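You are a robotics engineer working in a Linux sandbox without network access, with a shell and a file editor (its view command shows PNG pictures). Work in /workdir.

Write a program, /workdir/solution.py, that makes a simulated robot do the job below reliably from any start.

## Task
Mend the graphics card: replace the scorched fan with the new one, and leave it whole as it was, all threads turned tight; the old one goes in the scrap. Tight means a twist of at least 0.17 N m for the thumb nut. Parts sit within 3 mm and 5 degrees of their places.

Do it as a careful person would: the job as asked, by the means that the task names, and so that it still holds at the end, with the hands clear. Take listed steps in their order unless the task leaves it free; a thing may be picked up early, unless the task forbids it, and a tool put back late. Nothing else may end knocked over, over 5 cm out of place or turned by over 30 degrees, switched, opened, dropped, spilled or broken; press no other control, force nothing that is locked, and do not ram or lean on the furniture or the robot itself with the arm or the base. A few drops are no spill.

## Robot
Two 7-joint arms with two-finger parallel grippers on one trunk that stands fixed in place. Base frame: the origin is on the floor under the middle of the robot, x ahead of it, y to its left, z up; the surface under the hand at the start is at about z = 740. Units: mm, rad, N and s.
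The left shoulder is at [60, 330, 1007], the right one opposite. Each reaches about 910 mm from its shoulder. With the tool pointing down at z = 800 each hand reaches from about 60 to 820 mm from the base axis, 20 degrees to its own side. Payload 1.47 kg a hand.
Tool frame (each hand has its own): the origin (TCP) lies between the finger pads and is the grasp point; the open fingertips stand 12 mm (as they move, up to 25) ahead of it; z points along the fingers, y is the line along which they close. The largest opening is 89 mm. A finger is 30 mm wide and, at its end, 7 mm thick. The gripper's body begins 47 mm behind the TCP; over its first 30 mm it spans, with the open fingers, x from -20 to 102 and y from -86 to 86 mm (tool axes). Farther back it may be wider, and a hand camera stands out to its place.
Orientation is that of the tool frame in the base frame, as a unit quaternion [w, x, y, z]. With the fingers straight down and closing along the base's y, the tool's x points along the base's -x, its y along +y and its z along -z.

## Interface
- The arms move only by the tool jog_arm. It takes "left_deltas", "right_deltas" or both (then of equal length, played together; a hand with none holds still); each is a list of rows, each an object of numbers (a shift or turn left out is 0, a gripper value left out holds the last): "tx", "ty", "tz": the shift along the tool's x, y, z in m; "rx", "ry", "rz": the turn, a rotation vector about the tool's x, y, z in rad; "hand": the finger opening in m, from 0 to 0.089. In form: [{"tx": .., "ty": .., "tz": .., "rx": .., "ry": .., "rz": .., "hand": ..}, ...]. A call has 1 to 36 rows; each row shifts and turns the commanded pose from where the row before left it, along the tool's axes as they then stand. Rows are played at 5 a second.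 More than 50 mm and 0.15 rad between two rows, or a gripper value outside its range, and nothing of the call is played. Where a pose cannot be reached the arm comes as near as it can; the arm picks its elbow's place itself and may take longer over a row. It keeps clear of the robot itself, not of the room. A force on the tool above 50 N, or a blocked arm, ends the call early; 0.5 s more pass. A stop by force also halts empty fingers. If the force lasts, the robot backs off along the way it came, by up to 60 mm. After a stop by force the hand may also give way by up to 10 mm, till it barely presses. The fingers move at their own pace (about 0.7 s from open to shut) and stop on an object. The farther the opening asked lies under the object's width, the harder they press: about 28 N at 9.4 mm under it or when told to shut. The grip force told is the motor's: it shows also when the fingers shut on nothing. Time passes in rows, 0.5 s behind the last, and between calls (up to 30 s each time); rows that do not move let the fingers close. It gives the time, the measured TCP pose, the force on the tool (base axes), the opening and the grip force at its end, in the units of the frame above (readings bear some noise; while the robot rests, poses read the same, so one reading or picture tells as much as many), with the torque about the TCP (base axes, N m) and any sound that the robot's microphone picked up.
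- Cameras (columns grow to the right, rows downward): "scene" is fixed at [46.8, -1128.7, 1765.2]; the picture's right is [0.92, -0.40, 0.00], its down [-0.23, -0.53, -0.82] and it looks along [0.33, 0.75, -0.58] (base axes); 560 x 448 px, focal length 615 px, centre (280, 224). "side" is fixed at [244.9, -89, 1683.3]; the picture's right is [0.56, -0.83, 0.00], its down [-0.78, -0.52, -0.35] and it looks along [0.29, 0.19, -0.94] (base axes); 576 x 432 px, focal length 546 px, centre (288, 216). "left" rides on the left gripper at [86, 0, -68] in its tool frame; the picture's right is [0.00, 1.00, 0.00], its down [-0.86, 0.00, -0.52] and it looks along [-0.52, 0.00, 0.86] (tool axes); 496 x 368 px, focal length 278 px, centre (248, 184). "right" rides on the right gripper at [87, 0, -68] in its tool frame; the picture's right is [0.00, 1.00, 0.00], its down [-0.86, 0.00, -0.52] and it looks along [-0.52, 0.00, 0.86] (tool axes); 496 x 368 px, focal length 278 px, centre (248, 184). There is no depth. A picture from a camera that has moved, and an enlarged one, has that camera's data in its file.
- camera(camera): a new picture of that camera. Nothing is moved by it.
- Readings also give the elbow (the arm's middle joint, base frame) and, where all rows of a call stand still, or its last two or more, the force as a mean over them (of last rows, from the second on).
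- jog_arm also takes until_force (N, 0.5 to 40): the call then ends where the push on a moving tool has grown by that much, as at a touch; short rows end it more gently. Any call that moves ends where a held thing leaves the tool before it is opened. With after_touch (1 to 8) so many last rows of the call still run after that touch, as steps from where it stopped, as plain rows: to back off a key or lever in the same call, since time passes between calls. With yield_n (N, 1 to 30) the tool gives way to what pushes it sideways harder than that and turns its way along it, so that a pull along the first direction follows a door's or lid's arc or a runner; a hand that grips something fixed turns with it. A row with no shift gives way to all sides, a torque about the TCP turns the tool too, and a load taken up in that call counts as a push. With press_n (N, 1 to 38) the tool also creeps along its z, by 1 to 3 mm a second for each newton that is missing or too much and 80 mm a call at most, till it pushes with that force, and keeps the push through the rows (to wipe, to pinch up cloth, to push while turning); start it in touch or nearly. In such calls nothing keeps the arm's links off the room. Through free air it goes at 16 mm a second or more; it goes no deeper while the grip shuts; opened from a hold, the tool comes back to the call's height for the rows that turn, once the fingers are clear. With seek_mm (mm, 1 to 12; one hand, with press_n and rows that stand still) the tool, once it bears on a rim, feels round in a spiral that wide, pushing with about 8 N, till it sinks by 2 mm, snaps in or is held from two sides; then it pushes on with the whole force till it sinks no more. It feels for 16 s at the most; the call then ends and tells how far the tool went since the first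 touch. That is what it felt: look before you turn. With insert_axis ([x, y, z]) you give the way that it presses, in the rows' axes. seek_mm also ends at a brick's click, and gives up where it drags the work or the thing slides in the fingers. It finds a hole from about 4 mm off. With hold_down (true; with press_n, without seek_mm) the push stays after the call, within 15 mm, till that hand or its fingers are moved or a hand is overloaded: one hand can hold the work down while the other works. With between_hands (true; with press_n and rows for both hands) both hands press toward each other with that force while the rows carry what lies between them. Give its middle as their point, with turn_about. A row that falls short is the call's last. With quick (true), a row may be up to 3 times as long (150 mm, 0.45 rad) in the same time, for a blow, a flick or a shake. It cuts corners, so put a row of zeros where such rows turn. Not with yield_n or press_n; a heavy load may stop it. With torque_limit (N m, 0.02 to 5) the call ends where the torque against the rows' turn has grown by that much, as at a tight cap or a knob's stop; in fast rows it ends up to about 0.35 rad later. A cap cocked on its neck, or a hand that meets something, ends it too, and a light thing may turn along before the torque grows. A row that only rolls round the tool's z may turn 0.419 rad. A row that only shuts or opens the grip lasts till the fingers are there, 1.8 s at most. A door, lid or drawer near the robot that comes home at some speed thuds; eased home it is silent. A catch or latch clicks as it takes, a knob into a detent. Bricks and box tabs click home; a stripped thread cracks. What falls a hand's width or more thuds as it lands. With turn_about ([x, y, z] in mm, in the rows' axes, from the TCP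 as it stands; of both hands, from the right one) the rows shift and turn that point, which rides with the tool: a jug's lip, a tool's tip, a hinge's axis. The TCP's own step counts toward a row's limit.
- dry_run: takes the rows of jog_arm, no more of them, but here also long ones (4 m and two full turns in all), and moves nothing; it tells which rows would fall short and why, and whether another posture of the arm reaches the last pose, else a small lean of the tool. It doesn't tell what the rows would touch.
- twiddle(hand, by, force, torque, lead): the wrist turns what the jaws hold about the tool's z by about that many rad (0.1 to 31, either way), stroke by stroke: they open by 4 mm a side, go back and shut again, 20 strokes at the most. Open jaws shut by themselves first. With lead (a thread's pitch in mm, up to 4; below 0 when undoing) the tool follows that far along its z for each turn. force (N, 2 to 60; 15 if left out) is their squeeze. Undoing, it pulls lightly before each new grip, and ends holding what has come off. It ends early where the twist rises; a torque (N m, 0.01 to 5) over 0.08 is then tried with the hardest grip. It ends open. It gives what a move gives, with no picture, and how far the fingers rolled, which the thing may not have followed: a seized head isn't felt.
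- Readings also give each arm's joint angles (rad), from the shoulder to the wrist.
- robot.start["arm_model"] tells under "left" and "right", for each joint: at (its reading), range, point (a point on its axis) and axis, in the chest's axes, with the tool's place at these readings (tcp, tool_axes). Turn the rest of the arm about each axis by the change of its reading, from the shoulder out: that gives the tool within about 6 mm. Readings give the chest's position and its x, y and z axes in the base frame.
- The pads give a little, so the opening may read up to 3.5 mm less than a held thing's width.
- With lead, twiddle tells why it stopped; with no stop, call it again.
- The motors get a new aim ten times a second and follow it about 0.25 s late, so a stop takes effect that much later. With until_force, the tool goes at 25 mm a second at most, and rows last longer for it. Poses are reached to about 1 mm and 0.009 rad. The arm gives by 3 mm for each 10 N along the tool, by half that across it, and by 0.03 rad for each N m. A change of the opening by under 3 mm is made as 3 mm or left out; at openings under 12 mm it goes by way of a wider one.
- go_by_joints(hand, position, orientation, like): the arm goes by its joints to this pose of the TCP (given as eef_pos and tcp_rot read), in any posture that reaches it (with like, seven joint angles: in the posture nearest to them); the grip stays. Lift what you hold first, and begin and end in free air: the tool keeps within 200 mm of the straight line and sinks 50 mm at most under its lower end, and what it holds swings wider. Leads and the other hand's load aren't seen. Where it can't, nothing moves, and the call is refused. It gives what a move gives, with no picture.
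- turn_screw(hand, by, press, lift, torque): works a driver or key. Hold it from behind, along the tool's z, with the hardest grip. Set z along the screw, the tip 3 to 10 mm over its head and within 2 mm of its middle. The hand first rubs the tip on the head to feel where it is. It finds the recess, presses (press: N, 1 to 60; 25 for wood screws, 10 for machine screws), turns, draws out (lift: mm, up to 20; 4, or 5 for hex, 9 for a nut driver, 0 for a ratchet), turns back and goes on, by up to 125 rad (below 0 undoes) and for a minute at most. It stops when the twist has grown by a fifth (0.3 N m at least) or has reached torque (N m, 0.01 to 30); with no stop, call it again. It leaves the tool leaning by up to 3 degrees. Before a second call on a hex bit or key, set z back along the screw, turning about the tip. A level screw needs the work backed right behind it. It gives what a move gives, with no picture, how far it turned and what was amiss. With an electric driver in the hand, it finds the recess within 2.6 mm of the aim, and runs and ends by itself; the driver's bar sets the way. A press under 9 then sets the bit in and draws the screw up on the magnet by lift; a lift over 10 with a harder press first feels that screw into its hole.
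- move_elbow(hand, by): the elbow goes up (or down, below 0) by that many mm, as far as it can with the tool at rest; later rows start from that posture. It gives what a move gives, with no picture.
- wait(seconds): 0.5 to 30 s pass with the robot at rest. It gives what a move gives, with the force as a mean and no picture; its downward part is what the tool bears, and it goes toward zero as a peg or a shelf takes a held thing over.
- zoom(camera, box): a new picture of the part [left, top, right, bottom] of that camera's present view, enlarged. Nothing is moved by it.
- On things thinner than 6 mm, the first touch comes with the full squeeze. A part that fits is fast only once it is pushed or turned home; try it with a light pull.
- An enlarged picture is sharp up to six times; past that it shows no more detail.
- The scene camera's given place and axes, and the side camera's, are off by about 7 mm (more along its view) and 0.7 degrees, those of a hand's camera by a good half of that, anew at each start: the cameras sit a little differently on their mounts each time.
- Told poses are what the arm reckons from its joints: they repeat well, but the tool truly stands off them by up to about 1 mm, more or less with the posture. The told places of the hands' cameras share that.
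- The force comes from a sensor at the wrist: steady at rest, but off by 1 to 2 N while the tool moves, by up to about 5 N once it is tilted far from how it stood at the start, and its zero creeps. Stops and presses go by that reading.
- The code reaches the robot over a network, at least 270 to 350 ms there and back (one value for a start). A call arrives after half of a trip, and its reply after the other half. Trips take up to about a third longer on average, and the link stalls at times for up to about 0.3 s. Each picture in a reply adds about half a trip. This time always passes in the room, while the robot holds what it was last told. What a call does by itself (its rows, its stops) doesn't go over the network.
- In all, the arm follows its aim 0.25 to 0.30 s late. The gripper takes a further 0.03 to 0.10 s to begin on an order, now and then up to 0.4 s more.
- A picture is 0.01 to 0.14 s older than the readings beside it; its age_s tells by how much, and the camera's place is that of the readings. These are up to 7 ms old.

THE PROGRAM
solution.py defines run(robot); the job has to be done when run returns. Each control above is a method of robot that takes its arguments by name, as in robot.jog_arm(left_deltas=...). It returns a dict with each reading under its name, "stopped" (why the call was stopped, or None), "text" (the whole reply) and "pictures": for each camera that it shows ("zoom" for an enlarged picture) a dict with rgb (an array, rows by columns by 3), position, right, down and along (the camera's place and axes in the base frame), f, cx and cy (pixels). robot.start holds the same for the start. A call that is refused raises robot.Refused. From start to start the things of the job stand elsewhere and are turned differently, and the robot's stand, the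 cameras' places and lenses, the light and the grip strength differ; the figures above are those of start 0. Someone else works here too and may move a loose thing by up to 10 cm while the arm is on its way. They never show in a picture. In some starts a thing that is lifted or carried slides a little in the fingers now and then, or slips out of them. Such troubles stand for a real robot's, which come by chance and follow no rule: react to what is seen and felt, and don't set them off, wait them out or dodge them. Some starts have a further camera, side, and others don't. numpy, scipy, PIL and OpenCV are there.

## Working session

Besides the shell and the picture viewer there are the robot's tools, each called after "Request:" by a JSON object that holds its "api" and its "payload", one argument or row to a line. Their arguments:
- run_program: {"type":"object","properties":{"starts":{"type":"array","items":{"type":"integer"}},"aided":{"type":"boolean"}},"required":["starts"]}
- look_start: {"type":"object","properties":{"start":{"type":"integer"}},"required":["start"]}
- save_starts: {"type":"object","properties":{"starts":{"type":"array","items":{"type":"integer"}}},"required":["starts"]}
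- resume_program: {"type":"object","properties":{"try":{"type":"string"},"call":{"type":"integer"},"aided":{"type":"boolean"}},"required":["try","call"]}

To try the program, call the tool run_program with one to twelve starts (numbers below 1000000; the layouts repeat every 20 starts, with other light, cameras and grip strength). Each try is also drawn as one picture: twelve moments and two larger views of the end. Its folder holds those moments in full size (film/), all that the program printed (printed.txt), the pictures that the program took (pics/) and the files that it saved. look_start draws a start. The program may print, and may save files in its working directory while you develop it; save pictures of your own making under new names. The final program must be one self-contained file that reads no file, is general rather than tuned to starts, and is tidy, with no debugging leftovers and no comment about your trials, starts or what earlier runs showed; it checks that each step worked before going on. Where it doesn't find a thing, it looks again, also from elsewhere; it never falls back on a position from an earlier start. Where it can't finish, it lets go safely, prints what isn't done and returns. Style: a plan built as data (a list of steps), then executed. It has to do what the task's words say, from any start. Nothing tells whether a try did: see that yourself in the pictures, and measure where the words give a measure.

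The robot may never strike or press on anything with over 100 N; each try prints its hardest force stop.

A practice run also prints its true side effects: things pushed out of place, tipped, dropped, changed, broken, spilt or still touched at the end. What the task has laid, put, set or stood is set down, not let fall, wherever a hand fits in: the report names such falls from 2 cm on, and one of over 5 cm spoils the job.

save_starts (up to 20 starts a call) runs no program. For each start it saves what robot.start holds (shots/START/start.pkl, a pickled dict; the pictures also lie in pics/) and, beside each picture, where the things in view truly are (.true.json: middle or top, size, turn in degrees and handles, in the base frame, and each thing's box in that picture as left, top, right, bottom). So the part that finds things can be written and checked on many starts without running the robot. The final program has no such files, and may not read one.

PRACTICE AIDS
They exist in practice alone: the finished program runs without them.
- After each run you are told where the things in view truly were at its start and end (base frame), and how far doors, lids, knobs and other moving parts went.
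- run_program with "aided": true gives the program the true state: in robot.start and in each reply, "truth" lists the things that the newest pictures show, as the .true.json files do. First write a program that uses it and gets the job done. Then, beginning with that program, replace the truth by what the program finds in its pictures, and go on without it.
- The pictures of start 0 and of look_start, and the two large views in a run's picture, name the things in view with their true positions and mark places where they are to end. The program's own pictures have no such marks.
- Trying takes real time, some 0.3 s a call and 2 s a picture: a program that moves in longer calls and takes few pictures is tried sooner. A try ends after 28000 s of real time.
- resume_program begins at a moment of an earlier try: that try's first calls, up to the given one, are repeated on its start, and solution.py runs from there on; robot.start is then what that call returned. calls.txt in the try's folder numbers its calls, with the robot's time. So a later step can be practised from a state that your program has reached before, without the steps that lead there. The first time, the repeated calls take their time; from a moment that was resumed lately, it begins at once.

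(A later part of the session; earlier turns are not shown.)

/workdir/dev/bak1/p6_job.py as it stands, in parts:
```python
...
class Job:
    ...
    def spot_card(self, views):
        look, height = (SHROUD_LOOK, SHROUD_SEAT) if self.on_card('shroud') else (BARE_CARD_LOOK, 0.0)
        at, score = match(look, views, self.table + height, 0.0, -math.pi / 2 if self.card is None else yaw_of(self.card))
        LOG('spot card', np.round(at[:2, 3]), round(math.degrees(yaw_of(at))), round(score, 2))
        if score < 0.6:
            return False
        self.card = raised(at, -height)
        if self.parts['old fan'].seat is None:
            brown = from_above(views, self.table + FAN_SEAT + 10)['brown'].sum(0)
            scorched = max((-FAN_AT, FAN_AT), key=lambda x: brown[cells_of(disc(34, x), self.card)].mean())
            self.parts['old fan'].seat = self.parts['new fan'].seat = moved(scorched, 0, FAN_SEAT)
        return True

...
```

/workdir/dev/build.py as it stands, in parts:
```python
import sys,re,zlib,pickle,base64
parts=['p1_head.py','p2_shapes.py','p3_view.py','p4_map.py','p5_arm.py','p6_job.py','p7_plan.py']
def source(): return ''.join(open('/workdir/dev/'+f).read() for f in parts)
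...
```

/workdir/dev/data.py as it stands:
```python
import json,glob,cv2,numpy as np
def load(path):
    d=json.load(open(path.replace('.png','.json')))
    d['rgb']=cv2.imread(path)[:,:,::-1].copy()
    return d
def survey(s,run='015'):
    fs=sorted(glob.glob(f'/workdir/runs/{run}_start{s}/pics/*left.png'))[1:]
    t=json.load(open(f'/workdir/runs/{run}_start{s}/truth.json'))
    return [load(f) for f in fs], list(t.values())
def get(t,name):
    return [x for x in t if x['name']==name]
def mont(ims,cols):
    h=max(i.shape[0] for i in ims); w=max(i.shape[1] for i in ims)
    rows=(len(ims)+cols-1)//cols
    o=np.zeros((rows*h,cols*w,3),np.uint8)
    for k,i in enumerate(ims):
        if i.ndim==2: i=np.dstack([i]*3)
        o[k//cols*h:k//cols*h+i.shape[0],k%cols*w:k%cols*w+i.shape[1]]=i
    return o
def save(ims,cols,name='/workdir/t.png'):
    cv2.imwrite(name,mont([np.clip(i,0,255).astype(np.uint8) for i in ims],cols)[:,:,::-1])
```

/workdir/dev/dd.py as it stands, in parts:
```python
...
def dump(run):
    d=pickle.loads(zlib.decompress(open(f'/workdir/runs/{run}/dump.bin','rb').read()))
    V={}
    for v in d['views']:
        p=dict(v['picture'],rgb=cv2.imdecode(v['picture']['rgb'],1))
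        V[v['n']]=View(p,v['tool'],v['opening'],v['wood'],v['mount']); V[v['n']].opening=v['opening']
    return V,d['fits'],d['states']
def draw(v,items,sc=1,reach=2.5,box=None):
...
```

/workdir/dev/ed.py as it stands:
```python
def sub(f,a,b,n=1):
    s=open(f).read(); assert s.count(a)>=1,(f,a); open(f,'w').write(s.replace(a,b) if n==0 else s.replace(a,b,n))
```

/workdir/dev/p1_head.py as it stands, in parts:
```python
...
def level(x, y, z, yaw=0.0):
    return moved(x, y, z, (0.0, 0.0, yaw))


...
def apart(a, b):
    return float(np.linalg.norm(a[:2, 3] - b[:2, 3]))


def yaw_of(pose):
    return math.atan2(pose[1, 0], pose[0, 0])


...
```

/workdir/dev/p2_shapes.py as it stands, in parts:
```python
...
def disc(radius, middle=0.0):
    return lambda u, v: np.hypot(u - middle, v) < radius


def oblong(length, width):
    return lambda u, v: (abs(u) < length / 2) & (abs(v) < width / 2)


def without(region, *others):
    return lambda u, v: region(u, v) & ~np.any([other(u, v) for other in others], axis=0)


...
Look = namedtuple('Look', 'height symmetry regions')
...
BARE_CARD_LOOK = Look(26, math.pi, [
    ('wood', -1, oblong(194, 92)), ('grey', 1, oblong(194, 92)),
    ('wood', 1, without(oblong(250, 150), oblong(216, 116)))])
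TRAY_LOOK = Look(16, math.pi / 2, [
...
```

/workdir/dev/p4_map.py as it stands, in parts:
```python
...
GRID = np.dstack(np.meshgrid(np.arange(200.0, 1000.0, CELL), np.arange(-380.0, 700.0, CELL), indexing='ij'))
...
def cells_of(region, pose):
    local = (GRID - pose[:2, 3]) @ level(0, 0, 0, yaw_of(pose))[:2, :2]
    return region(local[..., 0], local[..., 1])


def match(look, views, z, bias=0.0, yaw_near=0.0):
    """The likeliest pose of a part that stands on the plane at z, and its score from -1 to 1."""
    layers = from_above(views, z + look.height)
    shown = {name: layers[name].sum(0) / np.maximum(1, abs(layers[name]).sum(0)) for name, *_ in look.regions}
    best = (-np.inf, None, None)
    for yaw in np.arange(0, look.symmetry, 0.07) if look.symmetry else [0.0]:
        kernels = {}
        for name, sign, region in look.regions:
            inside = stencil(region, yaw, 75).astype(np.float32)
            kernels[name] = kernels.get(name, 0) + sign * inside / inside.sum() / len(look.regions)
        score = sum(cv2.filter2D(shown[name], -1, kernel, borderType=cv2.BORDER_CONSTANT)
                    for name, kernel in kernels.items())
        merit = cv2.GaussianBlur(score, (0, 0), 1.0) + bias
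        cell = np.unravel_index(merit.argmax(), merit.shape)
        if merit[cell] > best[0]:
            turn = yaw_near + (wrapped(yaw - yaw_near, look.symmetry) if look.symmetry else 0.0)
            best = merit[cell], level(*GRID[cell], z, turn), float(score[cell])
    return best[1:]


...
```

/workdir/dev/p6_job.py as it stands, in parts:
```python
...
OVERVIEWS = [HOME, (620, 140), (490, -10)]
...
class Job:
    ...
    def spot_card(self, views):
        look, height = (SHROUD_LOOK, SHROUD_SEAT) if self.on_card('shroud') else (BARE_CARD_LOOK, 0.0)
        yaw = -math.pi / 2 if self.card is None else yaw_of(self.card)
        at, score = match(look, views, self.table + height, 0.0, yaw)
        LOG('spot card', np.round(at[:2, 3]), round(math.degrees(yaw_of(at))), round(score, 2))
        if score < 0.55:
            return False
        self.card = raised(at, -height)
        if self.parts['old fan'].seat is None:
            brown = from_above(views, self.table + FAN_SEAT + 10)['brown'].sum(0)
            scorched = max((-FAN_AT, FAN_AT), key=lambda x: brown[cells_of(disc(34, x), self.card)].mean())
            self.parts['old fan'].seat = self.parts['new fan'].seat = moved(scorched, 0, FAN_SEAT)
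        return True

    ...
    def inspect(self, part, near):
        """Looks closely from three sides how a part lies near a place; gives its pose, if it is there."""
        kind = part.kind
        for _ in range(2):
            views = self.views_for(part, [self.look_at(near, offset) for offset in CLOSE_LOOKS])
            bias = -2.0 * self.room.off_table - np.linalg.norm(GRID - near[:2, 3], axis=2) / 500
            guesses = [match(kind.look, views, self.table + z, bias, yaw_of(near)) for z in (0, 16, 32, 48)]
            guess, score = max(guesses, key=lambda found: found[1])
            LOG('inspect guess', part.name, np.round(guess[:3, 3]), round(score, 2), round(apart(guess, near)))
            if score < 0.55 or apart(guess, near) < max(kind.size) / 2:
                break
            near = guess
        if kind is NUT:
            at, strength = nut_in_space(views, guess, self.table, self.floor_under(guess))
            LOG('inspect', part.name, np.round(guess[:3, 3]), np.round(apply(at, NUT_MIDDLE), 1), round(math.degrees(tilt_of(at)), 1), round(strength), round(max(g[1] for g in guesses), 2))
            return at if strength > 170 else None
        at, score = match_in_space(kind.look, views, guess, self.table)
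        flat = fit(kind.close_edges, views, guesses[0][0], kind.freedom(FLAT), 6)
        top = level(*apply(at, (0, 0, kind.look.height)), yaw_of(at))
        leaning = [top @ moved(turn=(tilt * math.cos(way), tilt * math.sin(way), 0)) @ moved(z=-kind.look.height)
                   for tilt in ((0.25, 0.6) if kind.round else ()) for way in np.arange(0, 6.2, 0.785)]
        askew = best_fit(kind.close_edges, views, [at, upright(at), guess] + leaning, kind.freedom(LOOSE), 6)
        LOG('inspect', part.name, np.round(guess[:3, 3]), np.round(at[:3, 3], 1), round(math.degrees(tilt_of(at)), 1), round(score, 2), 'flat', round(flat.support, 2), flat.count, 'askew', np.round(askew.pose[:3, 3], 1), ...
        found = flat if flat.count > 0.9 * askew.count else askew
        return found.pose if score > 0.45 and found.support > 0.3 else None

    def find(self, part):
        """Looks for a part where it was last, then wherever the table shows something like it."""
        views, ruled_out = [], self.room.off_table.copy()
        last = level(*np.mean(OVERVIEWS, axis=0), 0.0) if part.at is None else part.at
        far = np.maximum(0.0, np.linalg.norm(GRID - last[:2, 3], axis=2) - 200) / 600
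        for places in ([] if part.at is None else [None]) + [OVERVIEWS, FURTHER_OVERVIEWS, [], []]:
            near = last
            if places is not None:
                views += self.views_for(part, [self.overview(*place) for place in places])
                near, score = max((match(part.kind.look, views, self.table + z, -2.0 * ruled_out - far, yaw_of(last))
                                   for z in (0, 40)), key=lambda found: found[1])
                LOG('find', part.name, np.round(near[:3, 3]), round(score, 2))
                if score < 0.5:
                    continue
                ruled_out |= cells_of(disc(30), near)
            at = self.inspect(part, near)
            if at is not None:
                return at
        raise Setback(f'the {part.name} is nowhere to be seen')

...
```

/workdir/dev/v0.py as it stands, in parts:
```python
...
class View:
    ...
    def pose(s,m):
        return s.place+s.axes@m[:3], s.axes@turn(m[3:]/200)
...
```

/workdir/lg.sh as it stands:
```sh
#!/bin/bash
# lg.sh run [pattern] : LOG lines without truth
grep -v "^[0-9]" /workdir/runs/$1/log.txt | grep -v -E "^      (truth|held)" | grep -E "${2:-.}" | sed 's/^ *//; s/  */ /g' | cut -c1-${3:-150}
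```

Request:
{"api": "run_program", "payload": {
  "starts": [116,117,118,119,120,121],
  "aided": true
}}

```text
start 116: the program ran to its end; ended at 982 s after 443 calls; force stops 0; side effects: gpu shroud on the floor; picture: runs/045_start116/film.png
truly, at the start (base frame, mm): graphics card middle [433.0, 198.0, 769.0], turned -92.0 degrees; fan shroud middle [435.0, 197.0, 784.0], turned -92.0 degrees; fan middle [593.0, 220.0, 750.0], turned -111.0 degrees; fan middle [433.0, 150.0, 778.0], turned -92.0 degrees; thumb nut middle [393.0, 199.0, 794.0], turned -92.0 degrees; thumb nut middle [477.0, 196.0, 794.0], turned -92.0 degrees; scorched fan middle [437.0, 244.0, 778.0], turned -92.0 degrees; scrap top [622.0, 59.0, 744.0], turned 142.0 degrees; key switch middle [520.0, -115.0, 748.0], turned -90.0 degrees; scrap tray middle [622.0, 59.0, 750.0], turned -38.0 degrees; key switch middle [570.0, -115.0, 748.0], turned -90.0 degrees; key switch middle [520.0, -165.0, 748.0], turned -90.0 degrees; key switch middle [620.0, -115.0, 748.0], turned -90.0 degrees; key switch middle [570.0, -165.0, 748.0], turned -90.0 degrees; keypad circuit board middle [430.0, -215.0, 763.0], turned -90.0 degrees; key switch middle [620.0, -165.0, 748.0], turned -90.0 degrees
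truly, at the end (base frame, mm): graphics card middle [430.0, 200.0, 769.0], turned -93.0 degrees; fan shroud middle [91.0, 308.0, 28.0], turned -59.0 degrees; fan middle [593.0, 220.0, 750.0], turned -111.0 degrees; fan middle [430.0, 152.0, 778.0], turned -93.0 degrees; thumb nut middle [543.0, 149.0, 748.0], turned 16.0 degrees; thumb nut middle [477.0, 37.0, 748.0], turned -6.0 degrees; scorched fan middle [435.0, 246.0, 778.0], turned -95.0 degrees; scrap top [622.0, 59.0, 744.0], turned 142.0 degrees; switch plate middle [430.0, -385.0, 756.0], turned -90.0 degrees; plate rest middle [430.0, -385.0, 747.0], turned -90.0 degrees; keypad circuit board middle [430.0, -215.0, 763.0], turned -90.0 degrees; macro pad case middle [573.0, -300.0, 750.0], turned -90.0 degrees; key switch middle [520.0, -165.0, 748.0], turned -90.0 degrees; scrap tray middle [622.0, 59.0, 750.0], turned -38.0 degrees; key switch middle [570.0, -165.0, 748.0], turned -90.0 degrees; key switch middle [520.0, -115.0, 748.0], turned -90.0 degrees
While trying to take off the far thumb nut: the arm did not get there: stopped in row 12 (left hand): the held thing left the tool; the commanded pose is now the measured one.
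While trying to drop: dropped.
While trying to drop: the arm was stopped: stopped (left hand): the held thing left the tool; the commanded pose is now the measured one.
While trying to drop: dropped.
While trying to drop: the shroud is nowhere to be seen.
While trying to drop: the shroud is nowhere to be seen.
While trying to drop: the shroud is nowhere to be seen.
While trying to drop: the shroud is nowhere to be seen.
While trying to drop: the shroud is nowhere to be seen.
Not done: drop; drop; drop; drop; drop.

start 117: the program ran to its end; ended at 962 s after 444 calls; force stops 0; side effects: gpu shroud on the floor; picture: runs/045_start117/film.png
truly, at the start (base frame, mm): graphics card middle [536.0, 179.0, 769.0], turned -80.0 degrees; fan shroud middle [538.0, 179.0, 784.0], turned -80.0 degrees; fan middle [493.0, 417.0, 750.0], turned -125.0 degrees; fan middle [547.0, 133.0, 778.0], turned -80.0 degrees; thumb nut middle [497.0, 171.0, 794.0], turned -80.0 degrees; thumb nut middle [579.0, 187.0, 794.0], turned -80.0 degrees; scorched fan middle [529.0, 225.0, 778.0], turned -80.0 degrees; scrap top [498.0, -48.0, 744.0], turned 100.0 degrees; scrap tray middle [498.0, -48.0, 750.0], turned -80.0 degrees; key switch middle [520.0, -165.0, 748.0], turned -90.0 degrees; key switch middle [520.0, -215.0, 748.0], turned -90.0 degrees; key switch middle [570.0, -165.0, 748.0], turned -90.0 degrees; keypad circuit board middle [430.0, -265.0, 763.0], turned -90.0 degrees; key switch middle [570.0, -215.0, 748.0], turned -90.0 degrees; key switch middle [620.0, -165.0, 748.0], turned -90.0 degrees; key switch middle [620.0, -215.0, 748.0], turned -90.0 degrees
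truly, at the end (base frame, mm): graphics card middle [531.0, 181.0, 769.0], turned -78.0 degrees; fan shroud middle [440.0, -121.0, 18.0], turned 77.0 degrees; fan middle [493.0, 417.0, 750.0], turned -125.0 degrees; fan middle [543.0, 134.0, 778.0], turned -79.0 degrees; thumb nut middle [430.0, 157.0, 748.0], turned 3.0 degrees; thumb nut middle [534.0, 340.0, 748.0], turned 36.0 degrees; scorched fan middle [524.0, 227.0, 778.0], turned -80.0 degrees; scrap top [498.0, -48.0, 744.0], turned 100.0 degrees; keypad circuit board middle [432.0, -262.0, 763.0], turned -91.0 degrees; switch plate middle [430.0, -435.0, 756.0], turned -90.0 degrees; plate rest middle [430.0, -435.0, 747.0], turned -90.0 degrees; key switch middle [520.0, -215.0, 748.0], turned -90.0 degrees; macro pad case middle [573.0, -350.0, 750.0], turned -90.0 degrees; key switch middle [520.0, -165.0, 748.0], turned -90.0 degrees; key switch middle [570.0, -215.0, 748.0], turned -90.0 degrees; key switch middle [570.0, -165.0, 748.0], turned -90.0 degrees
While trying to drop: dropped.
While trying to drop: the arm did not get there: stopped in row 6 (left hand): the held thing left the tool; the commanded pose is now the measured one.
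While trying to drop: dropped.
While trying to drop: dropped.
While trying to drop: dropped.
While trying to drop: go_by_joints was refused: it found no way there; nothing moved.
While trying to drop: go_by_joints was refused: it found no way there; nothing moved.
While trying to drop: go_by_joints was refused: it found no way there; nothing moved.
While trying to drop: go_by_joints was refused: it found no way there; nothing moved.
While trying to drop: go_by_joints was refused: it found no way there; nothing moved.
Not done: drop; drop; drop.

start 118: the program ran to its end; ended at 885 s after 384 calls; force stops 1, the hardest at 50 N; side effects: none; picture: runs/045_start118/film.png
truly, at the start (base frame, mm): graphics card middle [574.0, 117.0, 769.0], turned -103.0 degrees; fan shroud middle [576.0, 116.0, 784.0], turned -103.0 degrees; fan middle [687.0, 374.0, 750.0], turned 114.0 degrees; fan middle [566.0, 70.0, 778.0], turned -103.0 degrees; thumb nut middle [535.0, 125.0, 794.0], turned -103.0 degrees; thumb nut middle [617.0, 107.0, 794.0], turned -103.0 degrees; scorched fan middle [587.0, 162.0, 778.0], turned -103.0 degrees; scrap top [689.0, -123.0, 744.0], turned 90.0 degrees; key switch middle [570.0, -215.0, 748.0], turned -90.0 degrees; key switch middle [620.0, -215.0, 748.0], turned -90.0 degrees; scrap tray middle [689.0, -123.0, 750.0], turned -90.0 degrees; key switch middle [570.0, -265.0, 748.0], turned -90.0 degrees; keypad circuit board middle [480.0, -315.0, 763.0], turned -90.0 degrees; key switch middle [670.0, -215.0, 748.0], turned -90.0 degrees; board rest middle [480.0, -315.0, 747.0], turned -90.0 degrees; key switch middle [620.0, -265.0, 748.0], turned -90.0 degrees
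truly, at the end (base frame, mm): graphics card middle [582.0, 125.0, 769.0], turned -100.0 degrees; fan shroud middle [712.0, 83.0, 758.0], turned -101.0 degrees; fan middle [687.0, 375.0, 750.0], turned 114.0 degrees; fan middle [576.0, 77.0, 778.0], turned -101.0 degrees; thumb nut middle [453.0, 152.0, 748.0], turned -3.0 degrees; thumb nut middle [695.0, 244.0, 748.0], turned 21.0 degrees; scorched fan middle [593.0, 170.0, 778.0], turned -101.0 degrees; scrap top [689.0, -123.0, 744.0], turned 90.0 degrees; keypad circuit board middle [480.0, -315.0, 763.0], turned -90.0 degrees; board rest middle [480.0, -315.0, 747.0], turned -90.0 degrees; switch plate middle [480.0, -485.0, 756.0], turned -90.0 degrees; plate rest middle [480.0, -485.0, 747.0], turned -90.0 degrees; key switch middle [570.0, -265.0, 748.0], turned -90.0 degrees; key switch middle [570.0, -215.0, 748.0], turned -90.0 degrees; scrap tray middle [689.0, -123.0, 750.0], turned -90.0 degrees; key switch middle [620.0, -265.0, 748.0], turned -90.0 degrees
While trying to drop: dropped.
While trying to drop: dropped.
While trying to drop: dropped.
While trying to drop: dropped.
While trying to drop: dropped.
While trying to drop: dropped.
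While trying to drop: the arm was stopped: stopped (left hand): the held thing left the tool; the commanded pose is now the measured one.
Done: the new fan is in, both nuts are tight and the scorched fan is in the scrap.

start 119: the program ran to its end; ended at 958 s after 408 calls; force stops 0; side effects: none; picture: runs/045_start119/film.png
truly, at the start (base frame, mm): graphics card middle [591.0, 185.0, 769.0], turned -131.0 degrees; fan shroud middle [592.0, 183.0, 784.0], turned -131.0 degrees; fan middle [714.0, 385.0, 750.0], turned -84.0 degrees; fan middle [561.0, 147.0, 778.0], turned -131.0 degrees; thumb nut middle [561.0, 210.0, 794.0], turned -131.0 degrees; thumb nut middle [624.0, 155.0, 794.0], turned -131.0 degrees; scorched fan middle [623.0, 218.0, 778.0], turned -131.0 degrees; scrap top [660.0, -47.0, 744.0], turned 70.0 degrees; scrap tray middle [660.0, -47.0, 750.0], turned -110.0 degrees; key switch middle [620.0, -215.0, 748.0], turned -90.0 degrees; key switch middle [670.0, -215.0, 748.0], turned -90.0 degrees; key switch middle [620.0, -265.0, 748.0], turned -90.0 degrees; keypad circuit board middle [530.0, -315.0, 763.0], turned -90.0 degrees; key switch middle [670.0, -265.0, 748.0], turned -90.0 degrees; key switch middle [720.0, -215.0, 748.0], turned -90.0 degrees; key switch middle [720.0, -265.0, 748.0], turned -90.0 degrees
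truly, at the end (base frame, mm): graphics card middle [583.0, 199.0, 769.0], turned -127.0 degrees; fan shroud middle [728.0, 148.0, 758.0], turned -124.0 degrees; fan middle [714.0, 385.0, 750.0], turned -84.0 degrees; fan middle [556.0, 160.0, 778.0], turned -129.0 degrees; thumb nut middle [527.0, 276.0, 748.0], turned 23.0 degrees; thumb nut middle [535.0, 28.0, 748.0], turned 2.0 degrees; scorched fan middle [613.0, 234.0, 778.0], turned -129.0 degrees; scrap top [660.0, -47.0, 744.0], turned 70.0 degrees; keypad circuit board middle [530.0, -315.0, 763.0], turned -90.0 degrees; scrap tray middle [660.0, -47.0, 750.0], turned -110.0 degrees; switch plate middle [530.0, -485.0, 756.0], turned -90.0 degrees; plate rest middle [530.0, -485.0, 747.0], turned -90.0 degrees; key switch middle [620.0, -265.0, 748.0], turned -90.0 degrees; key switch middle [620.0, -215.0, 748.0], turned -90.0 degrees; key switch middle [670.0, -215.0, 748.0], turned -90.0 degrees; key switch middle [670.0, -265.0, 748.0], turned -90.0 degrees
While trying to drop: dropped.
While trying to drop: dropped.
While trying to drop: dropped.
While trying to drop: dropped.
While trying to drop: dropped.
While trying to drop: dropped.
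Done: the new fan is in, both nuts are tight and the scorched fan is in the scrap.

start 120: the program ran to its end; ended at 948 s after 417 calls; force stops 0; side effects: none; picture: runs/045_start120/film.png
truly, at the start (base frame, mm): graphics card middle [506.0, 137.0, 769.0], turned -100.0 degrees; fan shroud middle [508.0, 136.0, 784.0], turned -100.0 degrees; fan middle [545.0, 372.0, 750.0], turned 153.0 degrees; fan middle [499.0, 89.0, 778.0], turned -100.0 degrees; thumb nut middle [466.0, 143.0, 794.0], turned -100.0 degrees; thumb nut middle [549.0, 128.0, 794.0], turned -100.0 degrees; scorched fan middle [516.0, 182.0, 778.0], turned -100.0 degrees; scrap top [550.0, -98.0, 744.0], turned 108.0 degrees; scrap tray middle [550.0, -98.0, 750.0], turned -72.0 degrees; key switch middle [470.0, -215.0, 748.0], turned -90.0 degrees; key switch middle [520.0, -215.0, 748.0], turned -90.0 degrees; key switch middle [470.0, -265.0, 748.0], turned -90.0 degrees; key switch middle [570.0, -215.0, 748.0], turned -90.0 degrees; key switch middle [520.0, -265.0, 748.0], turned -90.0 degrees; keypad circuit board middle [380.0, -315.0, 763.0], turned -90.0 degrees; key switch middle [570.0, -265.0, 748.0], turned -90.0 degrees
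truly, at the end (base frame, mm): graphics card middle [495.0, 138.0, 769.0], turned -100.0 degrees; fan shroud middle [393.0, -92.0, 758.0], turned -90.0 degrees; fan middle [545.0, 372.0, 750.0], turned 153.0 degrees; fan middle [490.0, 91.0, 778.0], turned -103.0 degrees; thumb nut middle [385.0, 158.0, 748.0], turned 17.0 degrees; thumb nut middle [623.0, 260.0, 748.0], turned 21.0 degrees; scorched fan middle [506.0, 183.0, 778.0], turned -102.0 degrees; scrap top [550.0, -98.0, 744.0], turned 108.0 degrees; keypad circuit board middle [380.0, -315.0, 763.0], turned -90.0 degrees; key switch middle [470.0, -265.0, 748.0], turned -90.0 degrees; scrap tray middle [550.0, -98.0, 750.0], turned -72.0 degrees; switch plate middle [380.0, -485.0, 756.0], turned -90.0 degrees; key switch middle [470.0, -215.0, 748.0], turned -90.0 degrees; key switch middle [520.0, -265.0, 748.0], turned -90.0 degrees; macro pad case middle [523.0, -400.0, 750.0], turned -90.0 degrees; plate rest middle [380.0, -485.0, 747.0], turned -90.0 degrees
While trying to drop: dropped.
While trying to drop: dropped.
While trying to drop: the shroud is not where it was.
While trying to drop: dropped.
While trying to drop: dropped.
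While trying to drop: dropped.
While trying to drop: the arm did not get there: stopped in row 1 (left hand): the held thing left the tool; the commanded pose is now the measured one.
While trying to drop: dropped.
Done: the new fan is in, both nuts are tight and the scorched fan is in the scrap.

start 121: the program ran to its end; ended at 593 s after 216 calls; force stops 0; side effects: none; picture: runs/045_start121/film.png
truly, at the start (base frame, mm): graphics card middle [554.0, 207.0, 769.0], turned -91.0 degrees; fan shroud middle [556.0, 206.0, 784.0], turned -91.0 degrees; fan middle [566.0, 420.0, 750.0], turned -20.0 degrees; fan middle [554.0, 159.0, 778.0], turned -91.0 degrees; thumb nut middle [514.0, 207.0, 794.0], turned -91.0 degrees; thumb nut middle [598.0, 205.0, 794.0], turned -91.0 degrees; scorched fan middle [557.0, 253.0, 778.0], turned -91.0 degrees; scrap top [544.0, -12.0, 744.0], turned 77.0 degrees; scrap tray middle [544.0, -12.0, 750.0], turned -103.0 degrees; keypad circuit board middle [480.0, -215.0, 763.0], turned -90.0 degrees; key switch middle [570.0, -115.0, 748.0], turned -90.0 degrees; board rest middle [480.0, -215.0, 747.0], turned -90.0 degrees; key switch middle [570.0, -165.0, 748.0], turned -90.0 degrees; key switch middle [620.0, -115.0, 748.0], turned -90.0 degrees; key switch middle [620.0, -165.0, 748.0], turned -90.0 degrees; key switch middle [670.0, -115.0, 748.0], turned -90.0 degrees
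truly, at the end (base frame, mm): graphics card middle [551.0, 208.0, 769.0], turned -90.0 degrees; fan shroud middle [552.0, 224.0, 800.0], turned -91.0 degrees; fan middle [566.0, 420.0, 750.0], turned -20.0 degrees; fan middle [553.0, 160.0, 778.0], turned -91.0 degrees; thumb nut middle [446.0, 205.0, 748.0], turned 10.0 degrees; thumb nut middle [638.0, 365.0, 748.0], turned 37.0 degrees; scorched fan middle [554.0, 254.0, 778.0], turned -91.0 degrees; scrap top [544.0, -12.0, 744.0], turned 77.0 degrees; switch plate middle [480.0, -385.0, 756.0], turned -90.0 degrees; plate rest middle [480.0, -385.0, 747.0], turned -90.0 degrees; keypad circuit board middle [480.0, -215.0, 763.0], turned -90.0 degrees; board rest middle [480.0, -215.0, 747.0], turned -90.0 degrees; macro pad case middle [623.0, -300.0, 750.0], turned -90.0 degrees; key switch middle [570.0, -165.0, 748.0], turned -90.0 degrees; scrap tray middle [544.0, -12.0, 750.0], turned -103.0 degrees; key switch middle [570.0, -115.0, 748.0], turned -90.0 degrees
While trying to drop: dropped.
While trying to drop: the arm did not get there: stopped in row 7 (left hand): the held thing left the tool; the commanded pose is now the measured one.
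While trying to drop: the arm did not get there: None.
While trying to drop: go_by_joints was refused: it found no way there; nothing moved.
While trying to drop: go_by_joints was refused: it found no way there; nothing moved.
While trying to drop: go_by_joints was refused: it found no way there; nothing moved.
While trying to drop: dropped.
Not done: drop; drop; drop; drop; drop.
```

```bash
cd /workdir; for s in 116 117 118 121; do echo == $s; ./lg.sh 045_start$s "DROP|RECOV|SETBACK|take up|set down shr" 170 | sed -n '/DROP/,$p' | grep -v "SETBACK dropped" | sed 's/ [0-9]*s\]/]/; s/shroud //; s/\. / /g; s/\.\]/]/g; s/\.0\b//g; s/stopped (left hand): //; s/; the comm.*//' | cut -c1-110 | grep -v nowhere | head -26; done
```

```text
== 116
[142] DROP from [ -0 -50 76] to [400, 237, 785] 21 [-36 -35 45]
[151] take up [388 240 814] [-2 11] 0 1.8
[158] SETBACK the arm was stopped: the held thing left the tool
[167] take up [402 335 811] [-4 15] 0 0
[177] set down [432 444] True 0.51
[194] RECOVERED table [431 444 740] [430, 444, 758] 0 [-717 102 18]
[205] DROP from [-335 22 71] to [91, 307, 28] 165 [-570 -233 -712]
== 117
[130] DROP from [ 0 -50 75] to [521, 193, 807] 11 [-15 -11 67]
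[140] take up [516 193 835] [13 11] 0 0
[149] set down [656 276] True 6.89
[166] RECOVERED table [655 275 740] [655, 274, 758] 0 [-57 141 18]
[173] SETBACK the arm did not get there: stopped in row 6 (left hand): the held thing left the tool
[199] DROP from [-14 -3 74] to [574, 219, 781] 29 [-24 49 40]
[208] take up [588 226 809] [22 41] 0 3.7
[221] set down [664 470] True -0.14
[238] RECOVERED table [664 468 740] [664, 467, 758] 0 [-255 180 18]
[249] DROP from [-110 49 72] to [601, 351, 777] 11 [-152 98 36]
[258] take up [605 355 805] [-55 11] 0 0
[267] set down [648 268] True 2.53
[284] RECOVERED table [648 268 740] [648, 267, 758] 0 [-539 324 18]
[295] DROP from [-100 20 75] to [440, -121, 18] 180 [-145 128 -722]
[316] SETBACK go_by_joints was refused: it found no way there; nothing moved
[349] SETBACK go_by_joints was refused: it found no way there; nothing moved
[370] SETBACK go_by_joints was refused: it found no way there; nothing moved
[403] SETBACK go_by_joints was refused: it found no way there; nothing moved
[436] SETBACK go_by_joints was refused: it found no way there; nothing moved
== 118
[130] DROP from [ 0 -50 76] to [551, 121, 799] 4 [ 1 -22 59]
[140] take up [553 121 827] [-11 4] 0 0
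[148] set down [712 84] True -0.46
[165] RECOVERED table [713 84 740] [712, 83, 758] 0 [ 15 145 18]
[176] DROP from [ 7 47 72] to [675, 91, 758] 0 [ 13 107 18]
[193] RECOVERED table [675 92 740] [675, 91, 758] 0 [ -4 440 18]
[204] DROP from [-2 92 71] to [692, 448, 762] 6 [ 1 82 22]
[213] take up [692 453 793] [-90 6] 8 0
[222] set down [520 397] True -0.52
[239] RECOVERED table [520 396 740] [521, 396, 758] 0 [-261 -97 18]
[250] DROP from [ 0 -50 76] to [520, 146, 781] 29 [-15 -55 41]
[259] take up [506 149 809] [-12 40] 0 1.9
[268] set down [713 84] True -0.3
[285] RECOVERED table [712 84 740] [712, 83, 758] 0 [ 15 145 18]
[296] DROP from [ 0 -50 76] to [506, 129, 784] 34 [ 4 -66 44]
[306] take up [490 132 808] [-8 34] 0 0
[316] set down [528 316] True -0.01
[333] RECOVERED table [528 316 740] [528, 315, 758] 0 [-183 -76 18]
[346] DROP from [ 1 -0 51] to [572, 120, 793] 9 [ 2 0 53]
[349] SETBACK the arm was stopped: the held thing left the tool
[358] take up [579 126 822] [-8 9] 0 1.4
[367] set down [712 83] True -0.29
[384] RECOVERED table [712 83 740] [712, 83, 758] 0 [ 22 136 18]
== 121
[130] DROP from [ 1 22 73] to [676, 212, 758] 0 [ -6 122 18]
[147] RECOVERED table [677 211 740] [676, 212, 758] 0 [-480 307 18]
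[154] SETBACK the arm did not get there: stopped in row 7 (left hand): the held thing left the tool
[178] SETBACK the arm did not get there: None
[179] SETBACK go_by_joints was refused: it found no way there; nothing moved
[180] SETBACK go_by_joints was refused: it found no way there; nothing moved
[181] SETBACK go_by_joints was refused: it found no way there; nothing moved
[186] set down [736 452] True 4.3
[208] DROP from [-0 0 51] to [554, 211, 800] 2 [-1 -0 60]
```

```bash
cd /workdir; for s in 116 117 118 121; do ./lg.sh 045_start$s "spot card" 170 | sed 's/ [0-9]*s\]/]/; s/spot card //' | tr '\n' ';'; echo; done; grep -n "50 N\|5[0-9]\.[0-9] N" runs/045_start118/log.txt | cut -c1-250 | head -3; cd dev; python3 - <<'EOF'
from dd import *
V,F,S=dump('045_start121')
ns=[n for n in sorted(V) if 138<=n<=146]; print(ns)
save([draw(V[n],[]) for n in ns[-3:]],3)
EOF
```

```text
[10] [440. 198.] -92 0.96;[18] [436. 196.] -92 1.0;[28] [438. 194.] -92 0.98;[118] [434. 196.] -92 0.99;[192] [ 306. -270.] -92 0.74;
[10] [538. 180.] -80 0.98;[18] [540. 180.] -80 1.0;[28] [540. 180.] -80 0.98;[164] [532. 184.] -76 0.76;[188] [532. 184.] -76 0.75;[236] [532. 184.] -80 0.76;[282] [ 308. -262.] -92 0.74;
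[10] [578. 116.] -104 0.99;[18] [578. 116.] -104 0.99;[28] [576. 116.] -104 0.99;[163] [572. 122.] -100 0.76;[191] [698. 530.] 176 0.64;[237] [572. 122.] -100 0.76;[283] [572. 122.] -100 0.77;[331] [572. 122.] -100 0.75;[382] [582. 128.] -100 0.76;
[10] [552. 202.] -92 0.98;[18] [554. 204.] -92 0.99;[28] [558. 206.] -92 0.99;[145] [ 354. -258.] -92 0.62;[169] [ 356. -258.] -92 0.62;[195] [554. 210.] -92 0.7;
343:201 558.7 jog_arm 20 {} p=[696.4, 438.0, 859.4] h=-76.5 w=20.7 f=[-0.2, 0.2, -0.4] house=443 stopped in row 17 (left hand): the force on the tool passed its limit at 50 N (the reading the left forearm leant on something, up to 28 N
[139, 141, 143, 145]
```

View /workdir/t.png

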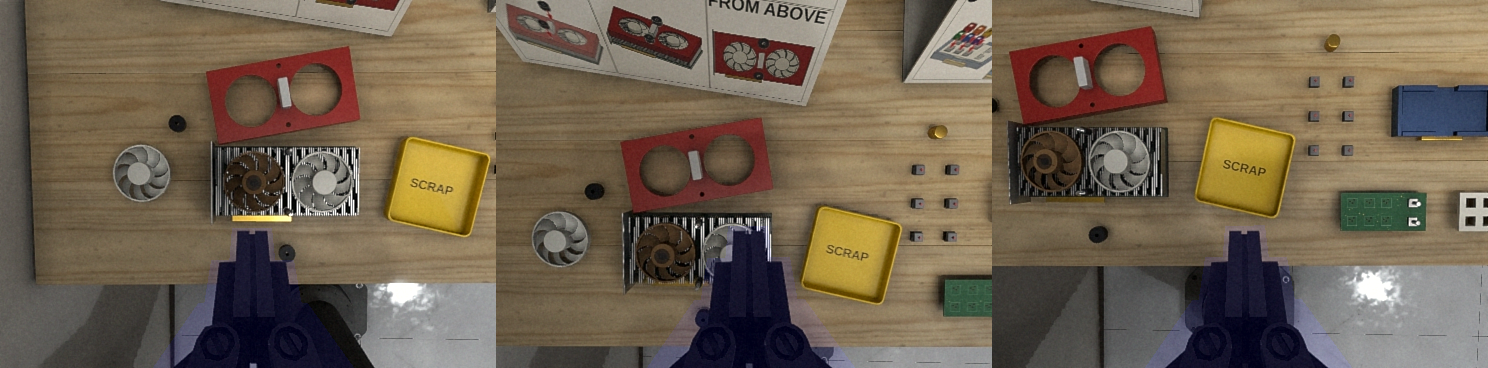

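```bash
cd /workdir/dev; cat > t6.py <<'EOF'
from dd import *
import glob,re,os
LOOKS={'old':BARE_CARD_LOOK,
 'b':Look(26,math.pi,[('wood',-1,oblong(194,92)),('red',-1,oblong(194,92)),('grey',1,oblong(194,92)),('grey',-1,without(oblong(250,150),oblong(216,116)))]),
 'c':Look(26,math.pi,[('wood',-1,oblong(194,92)),('grey',1,oblong(194,92)),('grey',-1,without(oblong(240,140),oblong(216,116)))]),
}
for run in ['045_start116','045_start117','045_start118','045_start121','045_start120','043_start110','043_start113']:
    V,F,S=dump(run); L=open(f'/workdir/runs/{run}/log.txt').read()
    d=pickle.loads(S[max(S)][1]); off=d['room']['off_table']
    cards=[(n,pickle.loads(S[n][1])['card']) for n in sorted(S) if S[n][0]==8][:1]
    card=cards[0][1]
    for m in list(re.finditer(r'\[(\d+) \d+s\] spot card',L))[3:8]:
        n=int(m.group(1))
        if n<125: continue
        views=[V[k] for k in sorted(V) if k<=n][-3:]
        out=[]
        for k,look in LOOKS.items():
            bias=-2.0*off-np.linalg.norm(GRID-card[:2,3],axis=2)/1500
            at,s=match(look,views,740,bias,yaw_of(card))
            at2,s2=match(look,views,740,-2.0*off-2.0*cells_of(disc(60),card),yaw_of(card))
            out.append(f"{k} d{apart(at,card):.0f} y{math.degrees(yaw_of(at)-yaw_of(card)):.0f} {s:.2f}/{s2:.2f}")
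        print(run[-3:],n,' | '.join(out))
EOF
python3 t6.py
```

```text
Traceback (most recent call last):
  File "/workdir/dev/t6.py", line 11, in <module>
    card=cards[0][1]
         ~~~~~^^^
IndexError: list index out of range
```

```bash
cd /workdir/dev; sed -i 's/if S\[n\]\[0\]==8\]\[:1\]/if S[n][0]<=8][-1:]/' t6.py; python3 t6.py
```

```text
116 192 old d3 y0 0.67/0.47 | b d4 y0 0.77/0.65 | c d4 y0 0.69/0.53
117 164 old d6 y1 0.76/0.49 | b d6 y-3 0.82/0.67 | c d6 y-3 0.75/0.56
117 188 old d6 y1 0.75/0.48 | b d6 y-3 0.82/0.67 | c d6 y-3 0.75/0.56
117 236 old d6 y-3 0.76/0.48 | b d6 y-3 0.82/0.67 | c d6 y-3 0.75/0.56
117 282 old d7 y1 0.74/0.48 | b d4 y-3 0.82/0.67 | c d6 y-3 0.75/0.56
118 163 old d5 y1 0.76/0.46 | b d4 y1 0.82/0.65 | c d4 y1 0.76/0.53
118 191 old d4 y1 0.58/0.43 | b d4 y1 0.82/0.65 | c d4 y1 0.76/0.54
118 237 old d5 y1 0.76/0.46 | b d4 y1 0.83/0.65 | c d4 y1 0.77/0.53
118 283 old d5 y1 0.77/0.46 | b d4 y1 0.83/0.65 | c d4 y1 0.77/0.53
118 331 old d3 y1 0.75/0.46 | b d4 y1 0.82/0.64 | c d4 y1 0.76/0.53
121 145 old d6 y-3 0.61/0.46 | b d5 y-3 0.78/0.66 | c d5 y-3 0.70/0.55
121 169 old d6 y-3 0.62/0.46 | b d5 y-3 0.78/0.66 | c d5 y-3 0.70/0.55
121 195 old d5 y-3 0.70/0.46 | b d5 y-3 0.78/0.66 | c d5 y-3 0.70/0.55
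120 165 old d5 y-2 0.76/0.41 | b d3 y-2 0.82/0.65 | c d5 y-2 0.76/0.54
120 193 old d4 y-2 0.58/0.40 | b d5 y-2 0.83/0.66 | c d5 y-2 0.76/0.54
120 232 old d5 y-2 0.77/0.39 | b d3 y-2 0.83/0.66 | c d5 y-2 0.76/0.56
120 276 old d5 y-2 0.77/0.40 | b d6 y-2 0.83/0.65 | c d6 y-2 0.76/0.54
120 323 old d5 y-2 0.77/0.39 | b d3 y-2 0.83/0.66 | c d5 y-2 0.76/0.57
110 183 old d5 y-1 0.91/0.50 | b d2 y-1 0.96/0.66 | c d4 y-1 0.94/0.54
110 236 old d5 y-1 0.91/0.49 | b d2 y-1 0.95/0.66 | c d2 y-1 0.94/0.54
110 289 old d5 y-1 0.92/0.50 | b d4 y-1 0.96/0.66 | c d4 y-1 0.94/0.54
110 346 old d6 y-1 0.92/0.50 | b d4 y-1 0.96/0.66 | c d4 y-1 0.94/0.55
110 399 old d5 y-1 0.92/0.49 | b d2 y-1 0.95/0.66 | c d4 y-1 0.94/0.54
113 167 old d2 y-1 0.97/0.55 | b d2 y-1 0.98/0.69 | c d2 y-1 0.96/0.59
113 200 old d2 y-1 0.99/0.57 | b d2 y-1 0.99/0.69 | c d2 y-1 0.99/0.58
113 261 old d4 y-1 0.97/0.54 | b d2 y-1 0.97/0.69 | c d4 y-1 0.96/0.59
113 307 old d2 y-1 0.96/0.56 | b d2 y-1 0.97/0.69 | c d2 y-1 0.96/0.59
113 354 old d2 y-1 0.96/0.54 | b d2 y-1 0.97/0.69 | c d2 y-1 0.96/0.59
```

```bash
cd /workdir/dev; python3 - <<'EOF'
from ed import sub
sub('p2_shapes.py', """    ('wood', 1, without(oblong(250, 150), oblong(216, 116)))])""", """    ('grey', -1, without(oblong(240, 140), oblong(216, 116)))])""")
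sub('p6_job.py', """        yaw = -math.pi / 2 if self.card is None else yaw_of(self.card)
        at, score = match(look, views, self.table + height, 0.0, yaw)
""", """        last = level(*np.mean(OVERVIEWS, axis=0), 0.0, -math.pi / 2) if self.card is None else self.card
        at, score = match(look, views, self.table + height, -distance_from(last) / 1500, yaw_of(last))
""")
sub('p6_job.py', """        if score < 0.55:
            return False
        self.card""", """        if score < 0.6:
            return False
        self.card""")
sub('p6_job.py', "np.linalg.norm(GRID - near[:2, 3], axis=2) / 500", "distance_from(near) / 500")
sub('p6_job.py', "np.linalg.norm(GRID - last[:2, 3], axis=2) - 200", "distance_from(last) - 200")
sub('p6_job.py', """                if score < 0.5:
                    continue""", """                if score < 0.52:
                    continue""")
sub('p4_map.py', """def match(look,""", """def distance_from(pose):
    return np.linalg.norm(GRID - pose[:2, 3], axis=2)


def match(look,""")
EOF
python3 build.py gym2 7 'shroud' 6
```

```text
built 1662 lines
```

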